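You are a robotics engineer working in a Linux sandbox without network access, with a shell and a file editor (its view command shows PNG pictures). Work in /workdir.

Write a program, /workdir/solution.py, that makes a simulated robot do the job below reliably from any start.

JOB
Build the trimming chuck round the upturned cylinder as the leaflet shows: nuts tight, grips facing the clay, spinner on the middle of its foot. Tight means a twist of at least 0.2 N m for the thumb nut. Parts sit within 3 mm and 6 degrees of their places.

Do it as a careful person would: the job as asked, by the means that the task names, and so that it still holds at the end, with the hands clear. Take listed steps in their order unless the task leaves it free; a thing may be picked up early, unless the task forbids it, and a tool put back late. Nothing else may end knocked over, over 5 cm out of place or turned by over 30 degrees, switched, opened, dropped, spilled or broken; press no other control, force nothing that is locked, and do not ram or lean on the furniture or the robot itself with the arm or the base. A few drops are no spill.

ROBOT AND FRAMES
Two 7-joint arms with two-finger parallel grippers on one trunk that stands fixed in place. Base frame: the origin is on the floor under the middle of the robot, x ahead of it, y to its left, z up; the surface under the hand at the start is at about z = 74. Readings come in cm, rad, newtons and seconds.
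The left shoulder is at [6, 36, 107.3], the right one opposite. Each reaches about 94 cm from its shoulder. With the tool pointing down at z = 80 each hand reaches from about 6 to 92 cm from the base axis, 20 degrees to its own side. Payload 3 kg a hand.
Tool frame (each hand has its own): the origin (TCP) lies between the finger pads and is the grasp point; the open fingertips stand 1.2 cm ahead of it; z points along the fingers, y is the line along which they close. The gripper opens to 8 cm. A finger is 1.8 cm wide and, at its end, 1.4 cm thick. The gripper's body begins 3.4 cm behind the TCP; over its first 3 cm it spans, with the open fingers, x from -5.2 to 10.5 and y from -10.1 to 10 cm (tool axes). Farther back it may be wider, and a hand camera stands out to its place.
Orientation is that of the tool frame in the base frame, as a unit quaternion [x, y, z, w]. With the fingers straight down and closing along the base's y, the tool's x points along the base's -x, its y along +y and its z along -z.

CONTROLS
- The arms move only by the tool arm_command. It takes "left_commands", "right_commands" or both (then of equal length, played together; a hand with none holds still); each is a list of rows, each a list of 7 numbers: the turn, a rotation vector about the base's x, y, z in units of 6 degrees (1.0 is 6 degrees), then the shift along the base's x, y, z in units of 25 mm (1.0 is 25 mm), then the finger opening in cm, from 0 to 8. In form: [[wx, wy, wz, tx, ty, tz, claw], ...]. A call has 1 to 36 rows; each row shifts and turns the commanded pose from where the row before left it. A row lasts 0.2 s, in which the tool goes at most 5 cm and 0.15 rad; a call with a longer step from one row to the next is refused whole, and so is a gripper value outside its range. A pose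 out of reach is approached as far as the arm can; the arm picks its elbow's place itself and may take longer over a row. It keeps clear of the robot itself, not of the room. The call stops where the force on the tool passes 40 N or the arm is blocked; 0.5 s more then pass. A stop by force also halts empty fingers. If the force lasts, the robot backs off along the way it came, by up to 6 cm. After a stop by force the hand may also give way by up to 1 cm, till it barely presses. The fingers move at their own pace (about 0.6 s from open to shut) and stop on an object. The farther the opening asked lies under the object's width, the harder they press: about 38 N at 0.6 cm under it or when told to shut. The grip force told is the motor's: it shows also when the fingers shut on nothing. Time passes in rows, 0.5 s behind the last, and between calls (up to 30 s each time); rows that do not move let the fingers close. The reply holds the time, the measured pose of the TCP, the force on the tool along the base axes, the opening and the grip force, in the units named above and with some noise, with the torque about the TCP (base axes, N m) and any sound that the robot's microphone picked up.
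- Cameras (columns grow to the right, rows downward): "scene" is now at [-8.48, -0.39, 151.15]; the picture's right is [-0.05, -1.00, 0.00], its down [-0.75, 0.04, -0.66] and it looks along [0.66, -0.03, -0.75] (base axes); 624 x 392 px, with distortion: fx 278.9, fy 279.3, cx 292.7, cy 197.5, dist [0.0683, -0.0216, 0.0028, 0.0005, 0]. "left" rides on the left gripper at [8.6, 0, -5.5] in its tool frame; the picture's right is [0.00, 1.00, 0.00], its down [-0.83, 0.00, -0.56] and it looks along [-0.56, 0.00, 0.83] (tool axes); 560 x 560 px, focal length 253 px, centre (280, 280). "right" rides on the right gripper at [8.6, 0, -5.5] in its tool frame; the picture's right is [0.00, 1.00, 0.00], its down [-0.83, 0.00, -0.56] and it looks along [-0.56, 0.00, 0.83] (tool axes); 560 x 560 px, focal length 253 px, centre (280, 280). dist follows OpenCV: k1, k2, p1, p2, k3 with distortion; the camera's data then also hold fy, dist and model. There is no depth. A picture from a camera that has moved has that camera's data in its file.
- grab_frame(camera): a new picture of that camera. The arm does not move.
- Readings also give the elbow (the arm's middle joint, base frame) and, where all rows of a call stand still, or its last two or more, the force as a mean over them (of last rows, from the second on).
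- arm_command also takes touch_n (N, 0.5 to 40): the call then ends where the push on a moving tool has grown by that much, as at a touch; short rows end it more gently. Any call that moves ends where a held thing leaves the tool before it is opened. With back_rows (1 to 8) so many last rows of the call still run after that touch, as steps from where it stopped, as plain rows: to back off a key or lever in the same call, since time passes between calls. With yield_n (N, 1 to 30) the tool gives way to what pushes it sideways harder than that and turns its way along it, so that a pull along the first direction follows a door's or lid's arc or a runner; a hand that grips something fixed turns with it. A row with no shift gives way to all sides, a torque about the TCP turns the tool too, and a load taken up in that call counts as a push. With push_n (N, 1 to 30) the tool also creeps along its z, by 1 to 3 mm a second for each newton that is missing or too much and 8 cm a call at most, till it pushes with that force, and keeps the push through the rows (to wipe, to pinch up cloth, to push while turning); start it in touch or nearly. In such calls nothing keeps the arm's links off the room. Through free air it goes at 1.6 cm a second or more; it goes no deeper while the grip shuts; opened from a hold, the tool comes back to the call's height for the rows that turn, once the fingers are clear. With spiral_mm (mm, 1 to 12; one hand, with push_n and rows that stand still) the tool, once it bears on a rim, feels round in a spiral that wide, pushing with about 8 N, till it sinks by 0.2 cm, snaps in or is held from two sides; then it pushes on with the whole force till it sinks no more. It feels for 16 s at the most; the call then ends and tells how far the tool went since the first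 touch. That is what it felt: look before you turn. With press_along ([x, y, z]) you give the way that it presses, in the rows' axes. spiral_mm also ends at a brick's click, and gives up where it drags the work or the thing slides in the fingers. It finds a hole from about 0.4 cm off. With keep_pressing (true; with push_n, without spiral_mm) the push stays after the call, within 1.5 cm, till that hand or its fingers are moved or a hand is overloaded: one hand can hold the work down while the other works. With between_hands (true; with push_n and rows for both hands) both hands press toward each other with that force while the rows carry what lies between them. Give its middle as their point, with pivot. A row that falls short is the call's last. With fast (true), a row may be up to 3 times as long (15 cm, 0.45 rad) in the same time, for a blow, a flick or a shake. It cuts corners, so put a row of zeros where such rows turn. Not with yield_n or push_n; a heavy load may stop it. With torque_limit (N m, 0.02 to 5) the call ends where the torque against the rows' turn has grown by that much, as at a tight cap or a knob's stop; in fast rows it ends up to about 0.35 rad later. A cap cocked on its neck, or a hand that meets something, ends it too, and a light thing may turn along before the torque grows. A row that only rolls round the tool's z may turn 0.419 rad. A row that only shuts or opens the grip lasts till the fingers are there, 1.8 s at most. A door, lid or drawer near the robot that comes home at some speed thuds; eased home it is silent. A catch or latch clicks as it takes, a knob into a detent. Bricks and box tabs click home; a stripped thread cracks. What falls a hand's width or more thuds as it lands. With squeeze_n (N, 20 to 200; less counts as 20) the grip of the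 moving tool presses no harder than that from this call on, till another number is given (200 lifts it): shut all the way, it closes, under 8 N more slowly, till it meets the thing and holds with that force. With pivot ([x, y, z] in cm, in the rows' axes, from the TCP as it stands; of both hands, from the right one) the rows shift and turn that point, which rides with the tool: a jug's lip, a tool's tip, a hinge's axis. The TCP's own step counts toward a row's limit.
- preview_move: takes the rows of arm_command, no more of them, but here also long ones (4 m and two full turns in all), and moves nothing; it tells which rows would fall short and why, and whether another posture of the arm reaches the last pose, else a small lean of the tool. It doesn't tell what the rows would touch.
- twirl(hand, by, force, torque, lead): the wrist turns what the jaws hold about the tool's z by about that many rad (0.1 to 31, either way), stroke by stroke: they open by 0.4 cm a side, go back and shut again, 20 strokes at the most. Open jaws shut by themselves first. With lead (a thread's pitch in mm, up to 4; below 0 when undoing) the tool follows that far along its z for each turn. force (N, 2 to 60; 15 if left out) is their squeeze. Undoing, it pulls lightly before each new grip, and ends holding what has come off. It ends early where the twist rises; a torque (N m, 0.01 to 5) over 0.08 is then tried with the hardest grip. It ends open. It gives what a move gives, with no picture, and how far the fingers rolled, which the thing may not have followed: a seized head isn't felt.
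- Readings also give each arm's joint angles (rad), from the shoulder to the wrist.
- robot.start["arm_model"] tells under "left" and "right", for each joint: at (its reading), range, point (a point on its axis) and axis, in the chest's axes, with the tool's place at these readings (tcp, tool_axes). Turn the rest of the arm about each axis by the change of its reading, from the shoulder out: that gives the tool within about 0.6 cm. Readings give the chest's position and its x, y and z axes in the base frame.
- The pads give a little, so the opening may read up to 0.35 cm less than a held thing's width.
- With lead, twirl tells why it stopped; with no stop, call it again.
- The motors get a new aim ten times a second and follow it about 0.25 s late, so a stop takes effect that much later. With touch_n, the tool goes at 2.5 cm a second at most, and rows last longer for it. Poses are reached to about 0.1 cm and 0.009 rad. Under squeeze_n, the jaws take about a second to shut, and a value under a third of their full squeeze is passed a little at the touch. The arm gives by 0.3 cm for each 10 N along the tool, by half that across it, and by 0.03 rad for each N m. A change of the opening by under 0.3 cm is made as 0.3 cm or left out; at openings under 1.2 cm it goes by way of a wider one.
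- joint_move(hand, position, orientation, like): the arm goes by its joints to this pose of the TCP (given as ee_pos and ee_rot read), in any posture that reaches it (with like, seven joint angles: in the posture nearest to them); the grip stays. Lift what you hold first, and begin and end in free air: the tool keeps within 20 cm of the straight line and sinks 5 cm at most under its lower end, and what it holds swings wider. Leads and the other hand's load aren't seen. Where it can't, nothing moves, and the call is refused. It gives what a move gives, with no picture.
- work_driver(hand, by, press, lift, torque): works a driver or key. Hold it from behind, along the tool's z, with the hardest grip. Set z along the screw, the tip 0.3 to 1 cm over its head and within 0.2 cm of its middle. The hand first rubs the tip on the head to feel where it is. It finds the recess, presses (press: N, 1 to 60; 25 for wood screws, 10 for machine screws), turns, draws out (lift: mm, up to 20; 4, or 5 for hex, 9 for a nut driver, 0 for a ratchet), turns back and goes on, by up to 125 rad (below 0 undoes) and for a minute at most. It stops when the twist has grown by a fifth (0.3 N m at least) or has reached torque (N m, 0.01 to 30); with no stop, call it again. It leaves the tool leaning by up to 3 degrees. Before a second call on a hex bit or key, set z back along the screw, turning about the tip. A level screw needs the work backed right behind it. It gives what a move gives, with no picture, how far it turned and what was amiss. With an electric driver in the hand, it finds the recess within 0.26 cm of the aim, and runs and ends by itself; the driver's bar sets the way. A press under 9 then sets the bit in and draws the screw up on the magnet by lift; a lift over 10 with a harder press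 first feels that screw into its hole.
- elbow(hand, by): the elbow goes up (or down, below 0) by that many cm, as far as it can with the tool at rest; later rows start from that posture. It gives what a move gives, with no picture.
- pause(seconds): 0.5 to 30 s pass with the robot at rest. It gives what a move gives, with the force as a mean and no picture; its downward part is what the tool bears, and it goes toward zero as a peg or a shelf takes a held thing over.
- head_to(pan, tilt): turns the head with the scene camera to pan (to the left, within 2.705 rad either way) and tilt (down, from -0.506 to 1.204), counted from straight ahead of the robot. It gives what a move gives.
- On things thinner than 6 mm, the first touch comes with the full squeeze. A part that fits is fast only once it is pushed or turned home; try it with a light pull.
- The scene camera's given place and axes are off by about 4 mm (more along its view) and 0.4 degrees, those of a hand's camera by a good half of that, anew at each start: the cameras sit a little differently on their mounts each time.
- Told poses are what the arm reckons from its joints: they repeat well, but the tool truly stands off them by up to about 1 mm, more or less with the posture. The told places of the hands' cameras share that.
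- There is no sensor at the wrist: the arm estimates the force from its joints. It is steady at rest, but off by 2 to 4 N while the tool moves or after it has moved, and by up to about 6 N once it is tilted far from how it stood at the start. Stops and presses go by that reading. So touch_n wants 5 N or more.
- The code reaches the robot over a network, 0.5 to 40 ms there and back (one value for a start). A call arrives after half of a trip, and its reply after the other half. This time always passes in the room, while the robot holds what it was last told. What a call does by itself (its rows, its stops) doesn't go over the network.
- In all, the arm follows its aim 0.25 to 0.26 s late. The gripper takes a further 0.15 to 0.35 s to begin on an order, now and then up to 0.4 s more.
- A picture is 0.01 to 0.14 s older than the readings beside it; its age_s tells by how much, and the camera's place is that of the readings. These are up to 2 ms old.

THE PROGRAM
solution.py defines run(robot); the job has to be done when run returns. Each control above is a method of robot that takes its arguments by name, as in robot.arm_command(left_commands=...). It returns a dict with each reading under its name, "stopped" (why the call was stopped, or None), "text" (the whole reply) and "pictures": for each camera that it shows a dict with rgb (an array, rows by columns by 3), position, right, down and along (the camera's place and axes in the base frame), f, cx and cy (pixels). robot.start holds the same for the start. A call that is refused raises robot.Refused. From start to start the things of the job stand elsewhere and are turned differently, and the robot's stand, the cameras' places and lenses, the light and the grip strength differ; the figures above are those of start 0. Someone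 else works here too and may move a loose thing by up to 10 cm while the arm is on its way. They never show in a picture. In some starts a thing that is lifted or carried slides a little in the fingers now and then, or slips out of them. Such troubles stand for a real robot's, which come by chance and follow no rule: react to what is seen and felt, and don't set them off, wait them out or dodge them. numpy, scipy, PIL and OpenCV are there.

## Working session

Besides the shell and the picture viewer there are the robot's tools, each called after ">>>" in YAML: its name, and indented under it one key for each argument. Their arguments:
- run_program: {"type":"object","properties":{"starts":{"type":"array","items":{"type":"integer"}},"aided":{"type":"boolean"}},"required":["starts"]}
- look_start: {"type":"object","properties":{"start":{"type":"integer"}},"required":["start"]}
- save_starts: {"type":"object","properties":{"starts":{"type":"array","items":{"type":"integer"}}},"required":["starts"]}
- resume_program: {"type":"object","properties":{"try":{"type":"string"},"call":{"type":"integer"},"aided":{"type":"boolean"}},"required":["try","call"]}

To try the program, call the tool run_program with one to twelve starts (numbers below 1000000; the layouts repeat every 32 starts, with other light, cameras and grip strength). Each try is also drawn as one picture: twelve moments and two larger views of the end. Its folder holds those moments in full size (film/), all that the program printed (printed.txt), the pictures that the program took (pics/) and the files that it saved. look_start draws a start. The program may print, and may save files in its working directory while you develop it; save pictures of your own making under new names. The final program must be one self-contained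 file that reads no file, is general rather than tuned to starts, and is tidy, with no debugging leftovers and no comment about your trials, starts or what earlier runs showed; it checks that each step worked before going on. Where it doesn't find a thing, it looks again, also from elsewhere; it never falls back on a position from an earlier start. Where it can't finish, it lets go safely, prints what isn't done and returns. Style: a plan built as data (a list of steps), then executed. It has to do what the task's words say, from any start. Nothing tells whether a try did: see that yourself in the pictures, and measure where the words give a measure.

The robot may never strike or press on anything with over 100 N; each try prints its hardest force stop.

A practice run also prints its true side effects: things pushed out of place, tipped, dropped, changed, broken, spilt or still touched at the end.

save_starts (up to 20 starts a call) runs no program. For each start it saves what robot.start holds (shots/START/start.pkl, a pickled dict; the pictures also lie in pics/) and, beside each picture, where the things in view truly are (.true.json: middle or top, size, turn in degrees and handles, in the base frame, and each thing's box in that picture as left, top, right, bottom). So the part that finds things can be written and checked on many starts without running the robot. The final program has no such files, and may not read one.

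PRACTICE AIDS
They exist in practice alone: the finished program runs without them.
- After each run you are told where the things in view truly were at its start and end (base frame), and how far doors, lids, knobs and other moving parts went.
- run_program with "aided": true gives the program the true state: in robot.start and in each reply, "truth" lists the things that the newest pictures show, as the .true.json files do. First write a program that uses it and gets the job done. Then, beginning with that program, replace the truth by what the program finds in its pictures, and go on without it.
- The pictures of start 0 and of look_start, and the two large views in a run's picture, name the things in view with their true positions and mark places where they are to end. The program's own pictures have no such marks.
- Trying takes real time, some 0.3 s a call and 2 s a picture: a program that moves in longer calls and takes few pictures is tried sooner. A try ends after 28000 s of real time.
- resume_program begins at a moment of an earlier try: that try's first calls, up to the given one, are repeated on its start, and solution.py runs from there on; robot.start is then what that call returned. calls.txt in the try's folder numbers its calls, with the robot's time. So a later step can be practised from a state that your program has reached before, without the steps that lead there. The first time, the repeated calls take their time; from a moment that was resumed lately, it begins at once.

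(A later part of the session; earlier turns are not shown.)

```bash
cd /workdir && cat src/30_vision.py src/50_arm.py
```

```text
# --------------------------------------------------------------------------------- vision

def ramp(value, low, high):
    return np.clip((value - low) / (high - low), 0, 1)


# Colour classes from a = log(red / green), b = log(blue / green) and log brightness, all
# counted from the grey of the table.
COLOURS = {
    'blue': lambda a, b, light: ramp(b - a, 0.25, 0.55),
    'red': lambda a, b, light: ramp(a + 0.2 * np.minimum(b + 0.3, 0), 0.35, 0.6),
    'yellow': lambda a, b, light: ramp(-b - 1.5 * a, 0.1, 0.25) * ramp(-b, 0.05, 0.2),
    'wood': lambda a, b, light: ramp(-b, 0.14, 0.22) * ramp(-b, 0.6, 0.45) * ramp(a, 0.5, 0.35),
    'clay': lambda a, b, light: ramp(a - b, 0.07, 0.13) * ramp(a - b, 0.46, 0.36),
    'black': lambda a, b, light: ramp(light, -0.18, -0.4) * ramp(b - 0.25 * np.minimum(light + 0.7, 0), -0.02, 0.04)
    * ramp(np.abs(b - a), 0.35, 0.22),
    'steel': lambda a, b, light: ramp(np.abs(a - b), 0.35, 0.2) * ramp(light, -0.8, -0.55),
    'purple': lambda a, b, light: ramp(np.minimum(a, b), 0.15, 0.3),
    None: lambda a, b, light: 0 * a,
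}


class Camera:
    """What is learnt about a hand camera: its colour cast and how it truly sits on its mount."""

    def __init__(self):
        self.mount = np.eye(4)
        self.casts = []


class View:
    """One picture of a hand camera, with the pose of the tool that took it."""

    def __init__(self, picture, camera, width):
        axes = np.c_[picture['right'], picture['down'], picture['along']]
        self.told = pose(Rotation.from_matrix(axes).as_matrix(), picture['position'])
        self.tool = self.told @ inverse(CAMERA_MOUNT)
        self.camera = camera
        self.f, self.middle = picture['f'], np.array([picture['cx'], picture['cy']]) - 0.5
        self.rgb = cv2.GaussianBlur(picture['rgb'].astype(np.float32), (0, 0), 0.6)
        self.hand = [s.at(self.tool) for s in finger_solids(width) + [PALM]]
        self.maps = {}
        camera.casts.append(np.median(self.chroma()[:330:4, ::4, :2], (0, 1)))

    @property
    def frame(self):
        return self.told @ self.camera.mount

    @property
    def eye(self):
        return self.frame[:3, 3]

    def chroma(self):
        log = np.log(cv2.GaussianBlur(self.rgb, (0, 0), 0.5) + 4)
        light = log[..., 1] - np.median(log[:330:4, ::4, 1])
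        return np.dstack([log[..., 0] - log[..., 1], log[..., 2] - log[..., 1], light])

    def colour(self, name):
        if name not in self.maps:
            a, b, light = np.moveaxis(self.chroma(), 2, 0)
            cast = np.median(self.camera.casts[:6], 0)
            self.maps[name] = COLOURS[name](a - cast[0], b - cast[1], light).astype(np.float32)
        return self.maps[name]

    def edges(self, spread):
        """Edge strength in eight directions, spread over so many pixels."""
        if spread not in self.maps:
            log = np.log(cv2.GaussianBlur(self.rgb, (0, 0), 0.7) + 20)
            gx, gy = (cv2.Sobel(log, cv2.CV_32F, *order, scale=1 / 8) for order in ((1, 0), (0, 1)))
            xx, xy, yy = (gx * gx).mean(2), (gx * gy).mean(2), (gy * gy).mean(2)
            size, way = np.sqrt(xx + yy), np.arctan2(2 * xy, xx - yy)
            strength = size ** 2 / (size ** 2 + 0.025 ** 2)
            disc = cv2.getStructuringElement(cv2.MORPH_ELLIPSE, (2 * spread + 1,) * 2)
            self.maps[spread] = np.array([
                cv2.dilate((255 * strength * ramp(np.cos(way - k * np.pi / 4), 0.5, 0.9)).astype(np.uint8), disc)
                for k in range(8)])
        return self.maps[spread]

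    def project(self, points):
        local = apply(inverse(self.frame), points)
        depth = np.maximum(local[..., 2], 0.01)
        return local[..., :2] / depth[..., None] * self.f + self.middle, depth

    def inside(self, pixels):
        return ((pixels > 4) & (pixels < 2 * self.middle - 4)).all(-1)

    def sees(self, points, screens=()):
        """Which points lie in the picture with neither the hand nor a screen before them."""
        seen, eye = self.inside(self.project(points)[0]), self.eye
        rays = unit(points - eye)
        solids = self.hand + list(screens)
        offsets = np.array([solid.centre for solid in solids]) - eye
        radii = np.array([solid.radius for solid in solids])
        square_tangents = (offsets ** 2).sum(1) - radii ** 2
        grazed = offsets @ rays.T > np.where(square_tangents > 0, np.sqrt(np.abs(square_tangents)), -1e9)[:, None]
        for k in np.flatnonzero(grazed.any(1)):
            some = seen & grazed[k]
            seen[some] = ~solids[k].hides(eye, points[some] - 0.12 * rays[some], 0.03)
        return seen

    def sample(self, image, pixels):
        pixels = np.clip(pixels, -9, 2000).astype(np.float32)
        return cv2.remap(image, pixels, None, cv2.INTER_LINEAR, borderMode=cv2.BORDER_REPLICATE)


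Trace = namedtuple('Trace', 'points pixels normal pull sort outline weight')


def trace(shape, T, view, screens=()):
    """The edge points that a shape in pose T shows in a view.

    normal points across the edge in the picture; pull is the shift along it per cm of motion.
    """
    eye, points = view.eye, apply(T, shape.rim)
    along, one, two, out = np.moveaxis(shape.vectors @ T[:3, :3].T, 1, 0)
    ray = unit(eye - points)
    facing = np.sort([(one * ray).sum(1), (two * ray).sum(1)], 0)
    outline = (facing[0] <= 0) & (facing[1] > 0) & (shape.sort <= CREASE)
    keep = outline | (shape.sort == CREASE) & (facing[0] > 0.1) | (shape.sort > CREASE) & (facing[0] > 0.25)
    plane = np.cross(ray, along)
    visible_length = shape.length * norm(plane)
    if shape.colour == 'steel':
        outline, end = keep & (np.maximum(one[:, 2], two[:, 2]) > 0.7), np.abs(shape.vectors[:, 0, 2]) < 0.5
        out = np.where(outline[:, None], np.where(one[:, 2:] > two[:, 2:], two, one), out)
        points -= CHAMFER * (one + two) * (outline & end)[:, None]
        visible_length *= np.where(outline, np.where(end, 1, 0.4), 0.1)
    plane = unit(plane) * np.sign((plane * out).sum(1))[:, None]
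    keep[keep] = view.sees(points[keep], screens) if keep.any() else False
    if len(shape.solids) > 1:
        for solid in shape.at(T):
            keep[keep] = ~solid.hides(eye, points[keep] + 0.03 * (ray + plane)[keep], -0.01)
            some = keep & outline
            outline[some] = ~solid.hides(eye, points[some] + 0.1 * plane[some] - 30 * ray[some], -0.01)
    pixels, depth = view.project(points[keep])
    across = (plane[keep] @ view.frame[:3, :3])[:, :2]
    pull = plane[keep] * (view.f / depth / np.maximum(norm(across), 0.1))[:, None]
    weight = np.minimum(visible_length[keep] * view.f / depth / 5, 1)
    return Trace(points[keep], pixels, unit(across), pull, shape.sort[keep], outline[keep], weight)


def measure(shape, view, edge, reach):
    """Offset in pixels of the likeliest edge within reach of each traced point, and how clear it is."""
    steps = span(reach + 2, 0.5)
    across = edge.pixels[:, None] + steps[:, None] * edge.normal[:, None]
    along = edge.normal[:, None, ::-1] * [1, -1]
    strip = sum(view.sample(view.rgb, across + k * along) for k in (-1.2, 0, 1.2)) / 3
    strip /= strip.mean((1, 2), keepdims=True) + 20
    slope = strip[:, 5:-3] - strip[:, 3:-5]
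    size = np.sqrt((slope ** 2).mean(2))
    grey = strip.mean(2)
    line = edge.sort == LINE
    size[line] = np.maximum((grey[:, :-8] + grey[:, 8:]) / 2 - grey[:, 4:-4], 0)[line]
    trust = np.ones_like(size)
    hole = edge.sort == HOLE
    trust[hole] = np.where(slope.mean(2) > 0, 1, 0.25)[hole]
    if shape.colour not in (None, 'steel', 'black'):
        tint = view.sample(view.colour(shape.colour), across)
        inner, outer = tint[:, :-8], tint[:, 8:]
        trust[edge.outline] = (0.3 + 0.4 * inner + 0.3 * np.maximum(inner - outer, 0))[edge.outline]
    steps = steps[4:-4]
    peak = np.zeros(size.shape, bool)
    peak[:, 1:-1] = (size[:, 1:-1] >= size[:, :-2]) & (size[:, 1:-1] > size[:, 2:])
    merit = peak * trust * size / (size + 0.06) * np.exp(-(steps / reach) ** 2)
    rows, best = np.arange(len(size)), merit.argmax(1).clip(1, len(steps) - 2)
    before, top, after = (size[rows, best + k] for k in (-1, 0, 1))
    offset = steps[best] + 0.25 * np.clip((before - after) / (before - 2 * top + after - 1e-9), -1, 1)
    return offset, peak[rows, best] * trust[rows, best] * top ** 2 / (top ** 2 + 0.02 ** 2)


def sightings(shape, T, views, screens, slack):
    """Per view: the traced edges, their measured offsets and their weights in a fit."""
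    for view in views:
        edge = trace(shape, T, view, screens)
        if len(edge.points) > 5:
            reach = np.clip(slack * np.median(norm(edge.pull)), 2, 14)
            offset, clear = measure(shape, view, edge, reach)
            yield view, edge, offset, edge.weight * clear, reach


FREE = (1, 1, 1, 15, 15, 15)
LEVEL = (1, 1, 0.02, 0.2, 0.2, 15)


def fit(shape, T, views, screens=(), sigma=FREE, axes=np.eye(3), slack=0.5):
    """Refine a pose.  sigma says how far it may be off along and about the given axes."""
    start, change = T, np.zeros(7)
    prior = np.diag(1 / np.r_[sigma, 0.25] ** 2)
    for share in (1, 1, 0.7, 0.5, 0.3, 0.15, 0, 0):
        rows = []
        for _, edge, offset, weight, reach in sightings(shape, T, views, screens, share * slack):
            lever = np.cross(edge.points - T[:3, 3], edge.pull) * np.radians(1)
            rows.append(np.c_[edge.pull @ axes, lever @ axes, edge.outline, offset - change[6] * edge.outline,
                              weight, np.full(len(offset), reach)])
        if not rows:
            break
        J, offset, weight, reach = np.split(np.vstack(rows), [7, 8, 9], 1)
        step = np.zeros(7)
        for tolerance in (0.6, 0.4, 0.25):
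            robust = weight / (1 + ((offset - J @ step[:, None]) / (tolerance * reach)) ** 2) ** 2 / (0.4 * reach) ** 2
            step = np.linalg.solve(J.T @ (robust * J) + prior, (J.T @ (robust * offset))[:, 0] - prior @ change)
        change += step
        T = pose(spin(axes @ change[3:6]) @ start[:3, :3], start[:3, 3] + axes @ change[:3])
    return T


def match(shape, T, views, screens=()):
    """How well the pictures bear out a pose: about 1 if they do, 0 or less if not; None if unseen."""
    gain = outline = tint = tinted = 0.0
    for view, edge, offset, weight, _ in sightings(shape, T, views, screens, 0):
        doubt = np.where(edge.outline | (edge.sort > CREASE), 0.35, 0.15)
        gain += (weight * np.exp(-(offset / 1.1) ** 2) - doubt * edge.weight).sum()
        outline += edge.weight[edge.outline | (edge.sort == LINE)].sum()
        skin, normals = apply(T, shape.skin), shape.normals @ T[:3, :3].T
        skin = skin[(dot(normals, unit(view.eye - skin)) > 0.2) & ((normals[:, 2] > 0.5) | (shape.colour != 'steel'))]
        skin = skin[view.sees(skin, screens)]
        if len(skin):
            tint += view.sample(view.colour(shape.colour), view.project(skin)[0][:, None]).mean() * weight.sum()
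            tinted += weight.sum()
    if outline < 4:
        return None
    lacking = max(0, 0.7 - tint / (tinted + 1e-6)) if shape.colour else 0
    return gain / outline - lacking


def sweep(shape, R, centres, views, screens=(), slack=0.2):
    """A quick, rough match for one orientation at many places near each other."""
    middle = centres.mean(0)
    total, count = np.zeros(len(centres)), 3.0
    for view in views:
        edge = trace(shape, pose(R, middle), view, screens)
        if len(edge.points) < 6:
            continue
        some = np.random.default_rng(0).permutation(len(edge.points))[:90]
        edge = Trace(*(field[some] for field in edge))
        spread = int(np.clip(round(slack * np.median(norm(edge.pull))), 1, 4))
        pixels = view.project(centres[:, None] - middle + edge.points)[0]
        column, row = np.moveaxis(pixels.round().astype(int).clip(0, len(view.rgb) - 1), 2, 0)
        way = np.round(np.arctan2(edge.normal[:, 1], edge.normal[:, 0]) / (np.pi / 8)).astype(int) % 8
        value = view.edges(spread)[way, row, column] / 255
        if shape.colour not in (None, 'steel'):
            inner, outer = (view.sample(view.colour(shape.colour), pixels + side * (spread + 1) * edge.normal)
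                            for side in (-1, 1))
            value += edge.outline * (inner - 0.7 * outer)
        total += (value - 0.3) @ edge.weight
        count += edge.weight[edge.outline].sum()
    return total / count


def colour_map(colour, points, views, screens=()):
    """How much each point is of a colour, over all views that show it; nearer views count more."""
    total, count = np.zeros(len(points)), np.full(len(points), 1e-9)
    for view in views:
        pixels, depth = view.project(points)
        column, row = pixels.round().astype(int).clip(0, len(view.rgb) - 1).T
        weight = view.sees(points, screens) / norm(points - view.eye) ** 4
        total += weight * view.colour(colour)[row, column]
        count += weight
    return total / count


def calibrate(camera, plate, views):
    """Find how a camera sits on its mount, from views of the plate's rings.  Returns the plate's pose."""
    change = np.zeros(10)
    prior = np.diag(1 / np.array([0.3, 0.3, 0.3, 0.3, 0.3, 0.3, 1, 1, 0.06, 1]) ** 2)
    camera.mount, start = np.eye(4), plate
    for slack in (0.5, 0.5, 0.4, 0.3, 0.2, 0.1, 0, 0):
        rows = []
        for view, edge, offset, weight, reach in sightings(RINGS, plate, views, PLATE.at(plate)[1:], slack):
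            R = view.frame[:3, :3]
            lever = np.cross(edge.points - view.eye, edge.pull) * np.radians(1)
            yaw = np.cross(edge.points - plate[:3, 3], edge.pull) @ Z * np.radians(1)
            rows.append(np.c_[-edge.pull @ R, -lever @ R, edge.pull, yaw, offset, weight, np.full(len(offset), reach)])
        J, offset, weight, reach = np.split(np.vstack(rows), [10, 11, 12], 1)
        step = np.zeros(10)
        for tolerance in (0.8, 0.4, 0.25):
            robust = weight / (1 + ((offset - J @ step[:, None]) / (tolerance * reach)) ** 2) ** 2 / (0.6 * reach) ** 2
            step = np.linalg.solve(J.T @ (robust * J) + prior, (J.T @ (robust * offset))[:, 0] - prior @ change)
        change += step
        camera.mount, plate = pose(spin(change[3:6]), change[:3]), shifted(start, change[6:9]) @ pose(turn(Z, change[9]))
    return plate


# ------------------------------------------------------------------------------- the arms

def lean(T):
    return np.degrees(np.arccos(np.clip(-T[..., 2, 2], -1, 1)))


def backed(T, by):
    return shifted(T, -by * T[..., :3, 2])


def raised(T, by):
    return shifted(T, by * Z)


def skin_of(solids, step):
    return np.vstack([solid.surface(step)[:, :3] for solid in solids])


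BODY_SKIN = np.vstack([skin_of(BODY[:1], 1.5), skin_of(BODY[1:], 0.6)])
FINGER_SKIN = skin_of(FINGER, 0.4)
PARKED_HAND = box((-6, 10.5), (-10.5, 10.5), (-35, 31), berth=(2, 6))

# spare is the reach that is left, roll counts from the middle of the last joint's range, bend lies
# between the tool and the line from the shoulder, and swivel tips the plane of the two from upright.
Posture = namedtuple('Posture', 'wrist spare roll bend swivel')


class Arm:
    """One arm with its gripper and camera."""

    def __init__(self, robot, name):
        self.robot, self.name = robot, name
        self.side = 1 if name == 'left' else -1
        self.shoulder = np.array([6, 36 * self.side, 107.3])
        self.parking = pose(DOWN, (37, 42, 105) if name == 'left' else (56, -35, 104))
        self.camera, self.bias = Camera(), np.zeros(3)
        self.opening, self.load, self.load_width = 8, None, 0

    def read(self, reply):
        self.tool = pose(Rotation.from_quat(reply[self.name + '_ee_rot']).as_matrix(),
                         reply[self.name + '_ee_pos'] + self.bias)
        self.width = reply[self.name + '_gripper_width']
        self.force, self.torque = (np.array(reply[self.name + key]) for key in ('_wrist_force', '_ft_torque'))

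    def look(self):
        view = View(self.robot.grab_frame(camera=self.name)['pictures'][self.name], self.camera, self.width)
        self.bias = self.bias + view.tool[:3, 3] - self.tool[:3, 3]
        self.tool = view.tool
        return view

    def posture(self, T):
        """How the arm stands in some tool poses."""
        along = T[..., :3, 2]
        flange = T[..., :3, 3] - 20.7 * along
        line = unit(flange - self.shoulder)
        out = unit(line - along * dot(line, along)[..., None])
        aside = unit(np.cross(Z, line))
        wrist = flange - 8.8 * out
        roll = np.degrees(np.arctan2(dot(out, T[..., :3, 1]), dot(out, T[..., :3, 0])))
        return Posture(wrist, 71.9 - norm(wrist - self.shoulder), wrap(roll + 180 + 45 * self.side),
                       angle(line, along), np.degrees(np.arctan2(dot(along, aside), dot(along, np.cross(aside, line)))))

    def leeway(self, T):
        """How far the arm is from each of its limits: 0 at the limit, 1 or more at ease."""
        _, spare, roll, bend, swivel = self.posture(T)
        return np.stack([(spare - 0.2) / 2.3, (155 - np.abs(roll)) / 55, (bend - 22) / 28, 1 - (swivel / 60) ** 2], -1)

    def strain(self, T):
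        """A cost for coming near the arm's limits; infinite beyond them."""
        leeway = self.leeway(T)
        return np.where(leeway.min(-1) > 0, ramp(leeway, 1, 0) @ [1, 0.6, 1, 2.25], np.inf)

    def hand(self, tools, opening, load):
        """Balls (x, y, z, radius) that cover the hand, the wrist and a load in some tool poses."""
        finger = FINGER_SKIN + opening / 2 * Y
        groups = [(finger, 0), (finger * [-1, -1, 1], 0), (BODY_SKIN, 0.15)]
        if load:
            groups.append((apply(load.T, load.kind.shape.skin), 0))
        return np.vstack([np.c_[self.posture(np.array(tools)).wrist, np.full(len(tools), 6)]] + [
            np.c_[apply(T, points), np.full(len(points), radius)] for T in tools for points, radius in groups])

    def glide(self, A, B, step=4.0, degrees=7.0):
        """Poses from A to B, one for each row, that turn the way round which the wrist allows."""
        def split(T):
            tip = align(-Z, T[:3, 2])
            return rotvec(tip), bearing(-(tip.T @ T[:3, 0])), self.posture(T).roll + bearing(T[:3, 3] - self.shoulder)

        (tip_a, yaw_a, wound_a), (tip_b, yaw_b, wound_b) = split(A), split(B)
        swing = wound_b - wound_a + wrap(yaw_b - yaw_a - wound_b + wound_a)
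        count = int(max(apart(A, B)[0] / step, np.hypot(swing, norm(tip_b - tip_a)) / degrees)) + 1
        share = np.arange(1, count + 1) / count
        R = spin(tip_a + np.outer(share, tip_b - tip_a)) @ turn(Z, yaw_a + share * swing) @ DOWN
        return list(pose(R, A[:3, 3] + np.outer(share, B[:3, 3] - A[:3, 3])))

    def play(self, poses, **options):
        """Go through the poses, one a row.  Returns why the arm stopped early, or None."""
        poses = [self.tool] + list(poses)
        rows = [[*rotvec(B[:3, :3] @ A[:3, :3].T) / 6, *(B[:3, 3] - A[:3, 3]) / 2.5, self.opening]
                for A, B in zip(poses, poses[1:] + poses[-1:])]
        for k in range(0, len(rows), 36):
            reply = self.robot.arm_command(**{self.name + '_commands': np.array(rows[k:k + 36]).tolist()}, **options)
            self.read(reply)
            if reply['stopped']:
                return reply['stopped']
        return None

    def follow(self, poses, **options):
        """Go through the poses in free air."""
        stopped = self.play(poses, **options)
        if stopped or not close(self.tool, poses[-1], 1.5, 6):
            raise Trouble(f'the {self.name} arm did not get there: {stopped or "it fell short"}')

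    def go(self, T, step=2.0, **options):
        self.follow(self.glide(self.tool, T, step), **options)

    def settle(self, T):
        """Take out what is left of a miss."""
        for _ in range(2):
            if not close(self.tool, T, 0.025, 0.3):
                self.go(T, 0.5)

    def feel(self, T, newtons, step=0.2):
        """Go toward a pose till the hand meets something."""
        return self.play(self.glide(self.tool, T, step), touch_n=newtons)

    def set_fingers(self, opening, **options):
        self.opening = float(np.clip(opening, 0, 8))
        self.play([self.tool], **options)
```

```bash
cd /workdir && cat src/40_world.py; cat build.sh lg.sh
```

```text
# ---------------------------------------------------------------------- what is on the table

class Trouble(Exception):
    """Something did not go as planned."""


class Moved(Trouble):
    """The plate has to be found again."""


class Hopeless(Exception):
    """The job cannot be finished."""


class Part:
    """A part: loose at pose T, or mounted, with its seat given in the plate's frame.

    In a hand, T is its pose in the tool frame, and seen is the pose that best fits its picture:
    the two differ because the grip squashes it.
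    """

    def __init__(self, kind, T):
        self.kind, self.T, self.seat, self.seen = kind, T, None, T

    def solids(self):
        return self.kind.shape.at(self.T)

    @property
    def middle(self):
        return self.T[:3, 3]

    @property
    def upright(self):
        return self.kind.lying(self.T)[0] == 0


def peaks(values, points, spacing, least):
    """The points of highest value, some way apart, best first."""
    values = values.copy()
    while values.max() > least:
        best = points[values.argmax()]
        yield best
        values[norm(points - best) < spacing] = least


def table_points(step, height):
    """A grid over the table, and the shape of a picture of it."""
    xs, ys = np.arange(31, 102, step), np.arange(-84, 84, step)
    return lattice(xs, ys, [height]), (len(xs), len(ys))


def views_of(point, views, screens=(), count=3):
    """The nearest views that show a point."""
    around = point + circle(1.0, 0.5, 6)
    showing = [view for view in views if view.sees(around, screens).mean() > 0.6]
    return sorted(showing, key=lambda view: norm(view.eye - point))[:count]


def best_fit(shape, starts, views, screens, sigma, slack, keep):
    """Sweep each (orientation, centres) start, refine the best few and return (match, pose)."""
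    swept = []
    for R, centres in starts:
        scores = sweep(shape, R, centres, views, screens, slack / 2)
        swept.append((scores.max(), pose(R, centres[scores.argmax()])))
    fitted = [fit(shape, T, views, screens, sigma, slack=slack) for _, T in sorted(swept, key=first, reverse=True)[:keep]]
    return max(((match(shape, T, views, screens) or -1, T) for T in fitted), key=first)


def first(pair):
    return pair[0]


class World:
    """The plate, the parts and whatever the hands must keep clear of."""

    def __init__(self):
        self.plate, self.plate_solids, self.parts = None, [], []
        self.boards, self.furniture, self.walls, self.cloth = [], [], [], []
        self.leaflet, self.slots = None, []

    def set_plate(self, T):
        self.plate, self.plate_solids = T, PLATE.at(T)
        for part in self.parts:
            if part.seat is not None:
                part.T = T @ part.seat

    def screens(self, *without):
        """What may stand in a camera's way."""
        return self.plate_solids + self.clutter(*without)

    def clutter(self, *without):
        return self.furniture + [solid for part in self.parts if part not in without for solid in part.solids()]

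    def loose(self, kind=None):
        return [part for part in self.parts if part.seat is None and kind in (None, part.kind)]

    def obstacles(self, *without):
        return self.screens(*without) + self.boards + self.walls + self.cloth + [TABLE_TOP]

    def ground(self, points):
        """The height of the surface under each point."""
        heights = np.full(len(points), TABLE)
        for solid in self.boards + self.plate_solids[:1]:
            over = solid.distance(points * [1, 1, 0] + solid.centre[2] * Z) < 0
            heights[over] = solid.corners[:, 2].max()
        return heights

    def find_fixtures(self, views):
        """Find the two boards, the plate between them, the leaflet, the walls and the cloth."""
        points, shape = table_points(1.0, TABLE + BOARD_HEIGHT)
        wood = cv2.blur(colour_map('wood', points, views).reshape(shape), (21, 27)).ravel()
        boards = []
        for middle in itertools.islice(peaks(wood, points, 30, 0.35), 2):
            starts = [(turn(Z, yaw), middle + lattice(span(4, 0.5), span(4, 0.5), [0])) for yaw in range(-44, 45, 4)]
            boards.append(best_fit(BOARD, starts, views_of(middle, views, count=4), (), LEVEL, 1.0, 3)[1])
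        if len(boards) < 2:
            raise Trouble('the boards were not found')
        left = max(boards, key=lambda T: T[1, 3])
        self.boards = [solid for T in boards for solid in BOARD.at(T)]
        self.furniture = [solid.at(left) for solid in [RACK] + PEGS]
        self.slots = [left @ slot for slot in ROD_SLOTS]
        middle = (boards[0][:3, 3] + boards[1][:3, 3]) / 2
        self.find_plate(middle, views)

        middle = self.plate[:3, 3] * [1, 1, 0] + [25, 0, TABLE]
        starts = [(turn(Z, yaw), middle + lattice(span(10, 0.5), span(10, 0.5), [0])) for yaw in range(-12, 13, 3)]
        leaflet = best_fit(LEAFLET, starts, views_of(middle - 10 * X, views, count=6), (), LEVEL, 1.0, 3)[1]
        self.leaflet = LEAFLET.at(leaflet)[0]
        self.furniture.append(self.leaflet)
        self.walls = [box((leaflet[0, 3] + 9, 300), (-300, 300), (0, 300), berth=(1, 3))]

        points, shape = table_points(1.0, TABLE)
        purple = (colour_map('purple', points, views).reshape(shape) > 0.5).sum(0) > 8
        if purple.any():
            self.walls.append(box((-100, 300), (-300, points[:shape[1], 1][purple].max()), (0, 300), berth=(1, 4)))
        self.cloth = []
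        self.find_cloth(views)

    def find_plate(self, near, views):
        """Look for the plate around a point: by its rim, then by its studs and rails."""
        middle = near * [1, 1, 0] + (TABLE + PLATE_HEIGHT) * Z
        views = views_of(middle, views, self.furniture, 4)
        for reach, step, yaws in ((12, 0.5, [0]), (1, 0.25, range(-60, 60, 3))):
            starts = [(turn(Z, yaw), middle + lattice(span(reach, step), span(reach, step), [0])) for yaw in yaws]
            good, T = best_fit(PLATE, starts, views, self.furniture, LEVEL, 2 * step, 4)
            middle = T[:3, 3]
        if good < 0.1:
            raise Trouble('the plate was not found')
        if self.plate is not None:
            T = min((T @ pose(turn(Z, way)) for way in WAYS), key=lambda twin: apart(twin, self.plate)[1])
        self.set_plate(T)

    def refit_plate(self, views, screens):
        """Measure the plate anew in close views, by its rings."""
        level = pose(turn(Z, bearing(self.plate[:, 0])), [*self.plate[:2, 3], TABLE + PLATE_HEIGHT])
        found = []
        for start in (level, fit(PLATE, level, views, screens, LEVEL, slack=0.8)):
            before = screens + PLATE.at(start)[1:]
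            T = fit(RINGS, start, views, before, (0.3, 0.3, 0.1, 0.2, 0.2, 2), slack=0.2)
            found.append(((match(RINGS, T, views, before) or -1) + (match(PLATE, T, views, screens) or 0), T))
        good, T = max(found, key=first)
        note('plate', round(good, 2), *np.round(apart(T, self.plate), 2))
        if good < 0.2:
            raise Moved('the plate is not where it was')
        self.set_plate(T)

    def find_cloth(self, views):
        """Wrap each large yellow heap, sector by sector, in solids that rise from its rim."""
        points, shape = table_points(1.0, TABLE + 1)
        yellow = colour_map('yellow', points, views, self.furniture).reshape(shape) > 0.5
        heaps, _ = ndimage.label(ndimage.binary_opening(ndimage.binary_fill_holes(yellow), np.ones((3, 3))))
        points[:, 2] += np.minimum(1.5 * ndimage.distance_transform_edt(heaps), 4).ravel()
        for heap in np.flatnonzero(np.bincount(heaps.ravel())[1:] > 80) + 1:
            tops = points[heaps.ravel() == heap]
            for way in range(0, 360, 45):
                sector = tops[np.abs(wrap(bearing((tops - tops.mean(0)).T) - way)) < 30]
                feet = (sector[:, None] * [1, 1, 0] + square(0.6, TABLE - 3)).reshape(-1, 3)
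                self.cloth += [Solid(sector, feet, berth=(-0.8, 1))] if len(sector) else []

    def slot_at(self, kind, point):
        return next((slot for slot in self.slots if kind.shape is ROD and norm(slot[:3, 3] - point) < 1), None)

    def locate(self, kind, near, views, screens, reach=1.5):
        """The likeliest pose of a part of some kind near a point, as (match, pose)."""
        views = views_of(near, views, screens)
        if not views:
            return -1, pose(p=near)
        if self.slot_at(kind, near) is not None:
            slot = self.slot_at(kind, near)
            start = slot[:3, :3], slot[:3, 3] + lattice(span(0.6, 0.1), span(0.6, 0.1), [0])
            good, T = best_fit(ROD, [start], views, screens, (0.3, 0.3, 0.003, 0.01, 0.01, 3), 0.2, 1)
            return good + 0.15, T
        screens = [solid for solid in screens if any(
            solid.hides(view.eye, near[None], kind.shape.radius + reach)[0] for view in views)]
        grid = near * [1, 1, 0] + lattice(span(reach, 0.25), span(reach, 0.25), [0])
        around = circle(kind.shape.radius, 0, 24)
        heights = self.ground(near + around)
        stances = [(np.eye(3), grid + self.ground(grid)[:, None] * Z)]
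        if np.ptp(heights) > 0:
            edge = unit(np.cross((heights - heights.mean()) @ around, Z))
            stances += [(turn(edge, tilt), grid + heights.min() * Z) for tilt in (12, 24)]
        found = []
        for rest, orientations in enumerate(kind.orientations):
            starts = [(tilt @ R, feet + kind.height(tilt @ R) * Z)
                      for tilt, feet in stances[:1 if rest else None] for R in orientations]
            found.append(self.rested(kind, best_fit(kind.shape, starts, views, screens, FREE, 0.5, 3)[1], views, screens))
        return max(((good - kind.doubts[kind.lying(T)[0]], T) for good, T in found), key=first)

    def rested(self, kind, T, views, screens):
        """Refine a pose: level on its surface, unless the pictures clearly show it otherwise."""
        T = fit(kind.shape, T, views, screens)
        under = self.ground(apply(T, kind.shape.corners))
        R = align(kind.lying(T)[1], Z) @ T[:3, :3]
        level = fit(kind.shape, pose(R, [*T[:2, 3], under.max() + kind.height(R)]), views, screens, LEVEL)
        good, tilted = (match(kind.shape, guess, views, screens) or -1 for guess in (level, T))
        tilted -= (0.05 if np.ptp(under) > 0 else 0.2) + (apply(T, kind.shape.corners)[:, 2].min() < under.min() - 0.5)
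        good, T = (good, level) if good > tilted else (tilted, T)
        sunk = max([(solid.distance(apply(T, 0.7 * kind.shape.skin)) < -0.05).mean() for solid in screens] + [0])
        return good - (sunk > 0.45), T

    def follow(self, part, views):
        """Measure a loose part anew in close views.  Returns whether it is still there."""
        kind, screens = part.kind, self.screens(part)
        good, T = self.locate(kind, part.middle, views, screens)
        if self.slot_at(kind, part.middle) is None:
            again, near = self.rested(kind, part.T, views, screens)
            good, T = max((again - kind.doubts[kind.lying(near)[0]] * (kind.shape is not ROD), near), (good, T), key=first)
        note('follow', kind.name, round(good, 2), *np.round(apart(kind.twin(T, part.T), part.T), 2), T=T)
        if good > kind.clear:
            part.T = kind.twin(T, part.T)
        return good > kind.clear

    def spots(self, kind, views, screens):
        """Where a part of some kind may be: by its colour, or, if it is a rod, in the rack or by its outline."""
        points, shape = table_points(5 if kind.shape is ROD else 0.5, 0)
        points[:, 2] = self.ground(points) + kind.height(np.eye(3))
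        if kind.shape is not ROD:
            tint = colour_map(kind.shape.colour, points, views, screens).reshape(shape)
            size = 2 * int(1.2 * kind.shape.radius) + 1
            values = (cv2.blur(tint, (size, size)) - cv2.blur(tint, (3 * size + 2,) * 2)).ravel()
        else:
            yield from (slot[:3, 3] for slot in self.slots)
            values = np.zeros(len(points))
            for k, middle in enumerate(points):
                near = views_of(middle, views, screens, 2)
                tile = middle * [1, 1, 0] + lattice(span(2.5, 0.25), span(2.5, 0.25), [0])
                tile[:, 2] = self.ground(tile)
                for R in itertools.chain(*kind.orientations) if near else ():
                    scores = sweep(kind.shape, R, tile + kind.height(R) * Z, near, screens)
                    if scores.max() > values[k]:
                        values[k], points[k] = scores.max(), tile[scores.argmax()] + kind.height(R) * Z
        for solid in self.walls + self.cloth + [self.leaflet]:
            values[solid.distance(points) < 0.8] = 0
        values[np.abs(points[:, 1] - self.plate[1, 3]) > TABLE_REACH] = 0
        yield from peaks(values, points, 2.2, 0.12)

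    def search(self, kind, views):
        """Look in the views for the parts of a kind that are missing.  Returns how many still are."""
        missing = kind.count - sum(part.kind is kind for part in self.parts)
        screens, found = self.screens(), []
        spots = (spot for spot in self.spots(kind, views, screens) if not self.taken(spot, 0.4))
        for spot in itertools.islice(spots, 3 * missing + (9 if kind.shape is ROD else 3) if missing else 0):
            if any(good > kind.clear and kind.shape.distance(apply(inverse(T), spot)) < 0.5 for good, T in found):
                continue
            found.append(self.locate(kind, spot, views, screens))
            if sum(good > kind.clear + 0.15 for good, _ in found) == missing:
                break
        for good, T in sorted(found, key=first, reverse=True):
            if missing and good > kind.clear and not self.taken(T[:3, 3], 0.4):
                self.parts.append(Part(kind, T))
                missing -= 1
        return missing

    def taken(self, point, margin):
        return any(part.kind.shape.distance(apply(inverse(part.T), point)) < margin for part in self.parts)

#!/bin/bash
# ./build.sh [limit]  -> development build
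cd /workdir; for f in src/[0-9]*.py; do cat $f; echo; done > solution.py
[ -n "$1" ] && echo "PLAN = $1" >> solution.py
python3 -m py_compile solution.py && wc -l solution.py
#!/bin/bash
# lg.sh run pattern_from [n]
grep -v ' stroke ' runs/$1/log.txt | sed 's/; the commanded pose is now the measured one//; s/| true //; s/  */ /g; s/\[ /[/g' | awk -v p="$2" -v n=${3:-40} 'index($0,p){f=1} f&&c++<n' | cut -c1-170
```

```bash
cd /workdir && ./lg.sh 023_start16 '=====' 130 | grep -v -e ' plate ' -e ' load ' -e record | head -120; cat runs/023_start16/printed.txt | head -30
```

```text
[1s c1 p0] ===== find the parts () 
[46s c29 p12] mount right [-0.01 -0.19 -0.06] [0.02 0.12 -0.17] | at [78.26 3.25 76.1 ] yaw -3 tilt 0
[67s c38 p16] mount left [-0.25 -0.17 -0.28] [0.11 0.17 -0. ] | at [78.23 3.29 76.12] yaw -3 tilt 1
[67s c38 p16] survey 15 
[67s c38 p16] ===== mount a slider 0 
[90s c40 p17] follow slider 0.83 0.25 0.24 | at [75.93 29.46 75.85] yaw -0 tilt 0
[90s c40 p17] move slider left True 4.7 lean 16 16 open 4.4 
[93s c42 p18] follow slider 0.59 0.05 0.55 | at [75.93 29.5 75.8 ] yaw -1 tilt 0
[103s c49 p18] gripped 2.54 [0.3 -0.5 -2.6] 
[104s c51 p19] STOP stopped in row 5 (left hand): the held thing left the tool 
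[104s c51 p19] !!! mount a slider: the left arm did not get there: stopped in row 5 (left hand): the held thing left the tool 
[112s c58 p21] follow slider 0.77 0.02 0.06 | at [75.81 29.54 75.85] yaw -0 tilt 0
[112s c58 p21] move slider left True 4.6 lean 16 16 open 4.4 
[114s c60 p22] follow slider 0.56 0.03 0.23 | at [75.8 29.52 75.83] yaw -0 tilt 0
[124s c67 p22] gripped 2.54 [0.3 -1.4 -2.2] 
[134s c75 p24] touch 3.02 [1.4 0.3 -1.8] [0.03 -0.02] 
[140s c81 p25] touch 2.93 [-0.7 -1.8 -0.1] [-0.04 0. ] 
[144s c82 p25] STOP stopped in row 2 (left hand): it sank and bears again, or is held from two sides 
[145s c83 p25] spiral 0.09 [-0.7 1.1 3.5] [-0.08 -0.03] 
[151s c88 p26] home slider 0.79 [0.01 0.03 0. ] [-0.1 -0.01 0.22] | at [85.64 2.93 77.01] yaw -3 tilt 0
[151s c88 p26] ===== mount a slider 120 
[154s c90 p27] follow slider 1.11 0.22 0.69 | at [56.32 20.27 74.9 ] yaw 134 tilt 0
[154s c90 p27] move slider left True 1.1 lean 0 0 open 4.4 
[158s c92 p28] follow slider 0.71 0.04 0.35 | at [56.33 20.29 74.87] yaw 134 tilt 0
[167s c99 p28] gripped 2.57 [0.4 -0.7 -1.9] 
[180s c107 p30] touch 0.42 [-1.6 -0.3 -0.4] [0.03 0.04] 
[190s c113 p31] touch 0.05 [-2. 0.4 2.7] [0.03 0.04] 
[196s c118 p32] home slider 0.71 [0.03 0.02 0.01] [-0.38 -0.26 0.25] | at [74.86 9.89 76.99] yaw 117 tilt 0
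[196s c118 p32] ===== mount a slider -120 
[198s c120 p33] follow slider 0.66 0.2 0.78 | at [78.17 20.57 75.85] yaw -68 tilt 0
[198s c120 p33] move slider left True 3.6 lean 0 0 open 4.4 
[200s c122 p34] follow slider 0.71 0.01 0.07 | at [78.18 20.57 75.84] yaw -68 tilt 0
[209s c129 p34] gripped 2.56 [1.5 -1.4 -3.6] 
[221s c137 p36] touch 1.42 [2.1 -1.8 -1. ] [0.06 0.02] 
[231s c143 p37] touch 0.14 [2.2 -1.3 0.5] [0.05 0.04] 
[236s c148 p38] home slider 0.67 [-0.05 -0.01 -0. ] [-0.03 0.01 0.32] | at [74.11 -2.96 77.01] yaw -123 tilt 0
[236s c148 p38] ===== mount a nut 0 
[241s c150 p39] follow nut 0.98 0.23 3.89 | at [75.83 48.41 74.74] yaw -3 tilt 0
[241s c150 p39] move nut left False 5.5 lean 0 False open 4.3 
[243s c152 p40] follow nut 0.99 0.01 0.18 | at [75.83 48.41 74.74] yaw -3 tilt 0
[252s c159 p40] gripped 2.47 [0.1 -0.3 -1.6] 
[254s c161 p41] set down 0 [40. 3.98 75.62] 
[270s c169 p42] follow nut 0.81 0.02 0.37 | at [40.01 4.02 74.74] yaw -12 tilt 0
[270s c169 p42] move nut left False 9.5 lean 0 False open 4.3 
[272s c171 p43] follow nut 0.83 0.01 0.21 | at [40. 4.02 74.74] yaw -12 tilt 0
[280s c178 p43] gripped 2.47 [1.2 -2.4 -1. ] 
[282s c180 p44] STOP stopped in row 6 (left hand): the held thing left the tool 
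[282s c180 p44] !!! mount a nut: the left arm did not get there: stopped in row 6 (left hand): the held thing left the tool 
[290s c187 p46] follow nut 0.9 0.05 0.17 | at [40.21 3.96 74.74] yaw 21 tilt 0
[290s c187 p46] move nut left False 9.5 lean 0 False open 4.3 
[292s c189 p47] follow nut 0.9 0.02 0.13 | at [40.23 3.97 74.74] yaw 21 tilt 0
[302s c196 p47] gripped 2.47 [0.6 -1.3 -2.1] 
[304s c198 p48] set down 0 [39.96 3.92 75.6 ] 
[317s c206 p49] follow nut 0.94 0.25 2.34 | at [67.54 19.52 75.69] yaw 26 tilt 0
[317s c206 p49] move nut left True 11.4 lean 32 32 open 4.3 
[321s c208 p50] follow nut 0.66 0.18 2.73 | at [67.47 19.44 75.55] yaw 25 tilt 3
[330s c215 p50] gripped 2.47 [-0.3 -1.4 -0.8] 
[335s c218 p51] STOP stopped in row 13 (left hand): the held thing left the tool 
[335s c218 p51] !!! mount a nut: the left arm did not get there: stopped in row 13 (left hand): the held thing left the tool 
[343s c225 p53] follow nut 0.69 0.07 1.06 | at [77.92 9.85 77.35] yaw 80 tilt 90
[343s c225 p53] move nut left False 12.6 lean 8 False open 5.67 
[350s c227 p54] follow nut 0.78 0.06 1.67 | at [77.86 9.88 77.35] yaw 78 tilt 90
[359s c234 p54] gripped 2.5 [2.1 -15.4 -0.8] 
[361s c236 p55] set down 6 [52.15 4. 76.28] 
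[392s c244 p56] follow nut 0.81 0.51 0.55 | at [52.46 4.17 75.22] yaw 90 tilt 90
[392s c244 p56] move nut left False 10.0 lean 24 False open 5.5 
[414s c246 p57] follow nut 0.71 0.06 0.44 | at [52.52 4.17 75.2 ] yaw 89 tilt 90
[424s c253 p57] gripped 2.54 [0.6 -0.5 -1.7] 
[426s c255 p58] STOP stopped in row 5 (left hand): the held thing left the tool 
[426s c255 p58] !!! mount a nut: the left arm did not get there: stopped in row 5 (left hand): the held thing left the tool 
[434s c262 p60] follow nut 0.96 0.02 1.32 | at [51.08 4.09 74.74] yaw 11 tilt 0
[434s c262 p60] move nut left True 11.7 lean 32 32 open 4.3 
[436s c264 p61] follow nut 0.88 0.01 0.59 | at [51.09 4.08 74.73] yaw 10 tilt 0
[446s c270 p61] gripped 2.47 [-0.5 -0.4 1.9] 
[458s c277 p63] touch 0.52 [0.1 -2. -0.7] [-0.03 0.04] 
[464s c283 p64] touch 0.49 [-1. -0.4 -0.1] [-0.05 0.01] 
[469s c284 p64] STOP stopped in row 2 (left hand): it sank and bears again, or is held from two sides 
[470s c285 p64] spiral 0.06 [0.3 -1.6 1.7] [-0.12 0.05] 
[475s c290 p65] home nut 0.84 [-0.11 0.07 0.01] [-0.5 -0.36 1.49] | at [87.39 3.44 79.25] yaw 142 tilt 0
[475s c290 p65] ===== tighten a nut 0 
[475s c290 p65] strokes left 32 36 
[479s c292 p66] gauge 0.74 [-0. 0.01 0.55] | at [87.5 3.43 79.2 ] yaw -2 tilt 0
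[904s c563 p67] gauge 0.96 [-0.01 -0.01 -0.06] | at [87.69 3.34 78.58] yaw 11 tilt 0
[904s c563 p67] !!! tighten a nut: the way is blocked 
[913s c565 p67] !!! tighten a nut: the way is blocked 
[922s c567 p67] !!! tighten a nut: the way is blocked 
[929s c568 p67] !!! Stopped: the way is blocked. Not done: tighten a nut, mount a nut, tighten a nut, mount a nut, tighten a nut, mount a cushion, mount a rod, mount a ro
[939s c569 p67] !!! t 939 calls 569 pics 67 real 1469 cpu 108 elbow -37.59 
mount a slider: the left arm did not get there: stopped in row 5 (left hand): the held thing left the tool; the commanded pose is now the measured one
mount a nut: the left arm did not get there: stopped in row 6 (left hand): the held thing left the tool; the commanded pose is now the measured one
mount a nut: the left arm did not get there: stopped in row 13 (left hand): the held thing left the tool; the commanded pose is now the measured one
mount a nut: the left arm did not get there: stopped in row 5 (left hand): the held thing left the tool; the commanded pose is now the measured one
tighten a nut: the way is blocked
tighten a nut: the way is blocked
tighten a nut: the way is blocked
Stopped: the way is blocked.  Not done: tighten a nut, mount a nut, tighten a nut, mount a nut, tighten a nut, mount a cushion, mount a rod, mount a rod, mount a rod, mount a cylinder, mount a grip, mount a grip, mount a grip, mount a spinner
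t 939 calls 569 pics 67 real 1469 cpu 108 elbow -37.59
```

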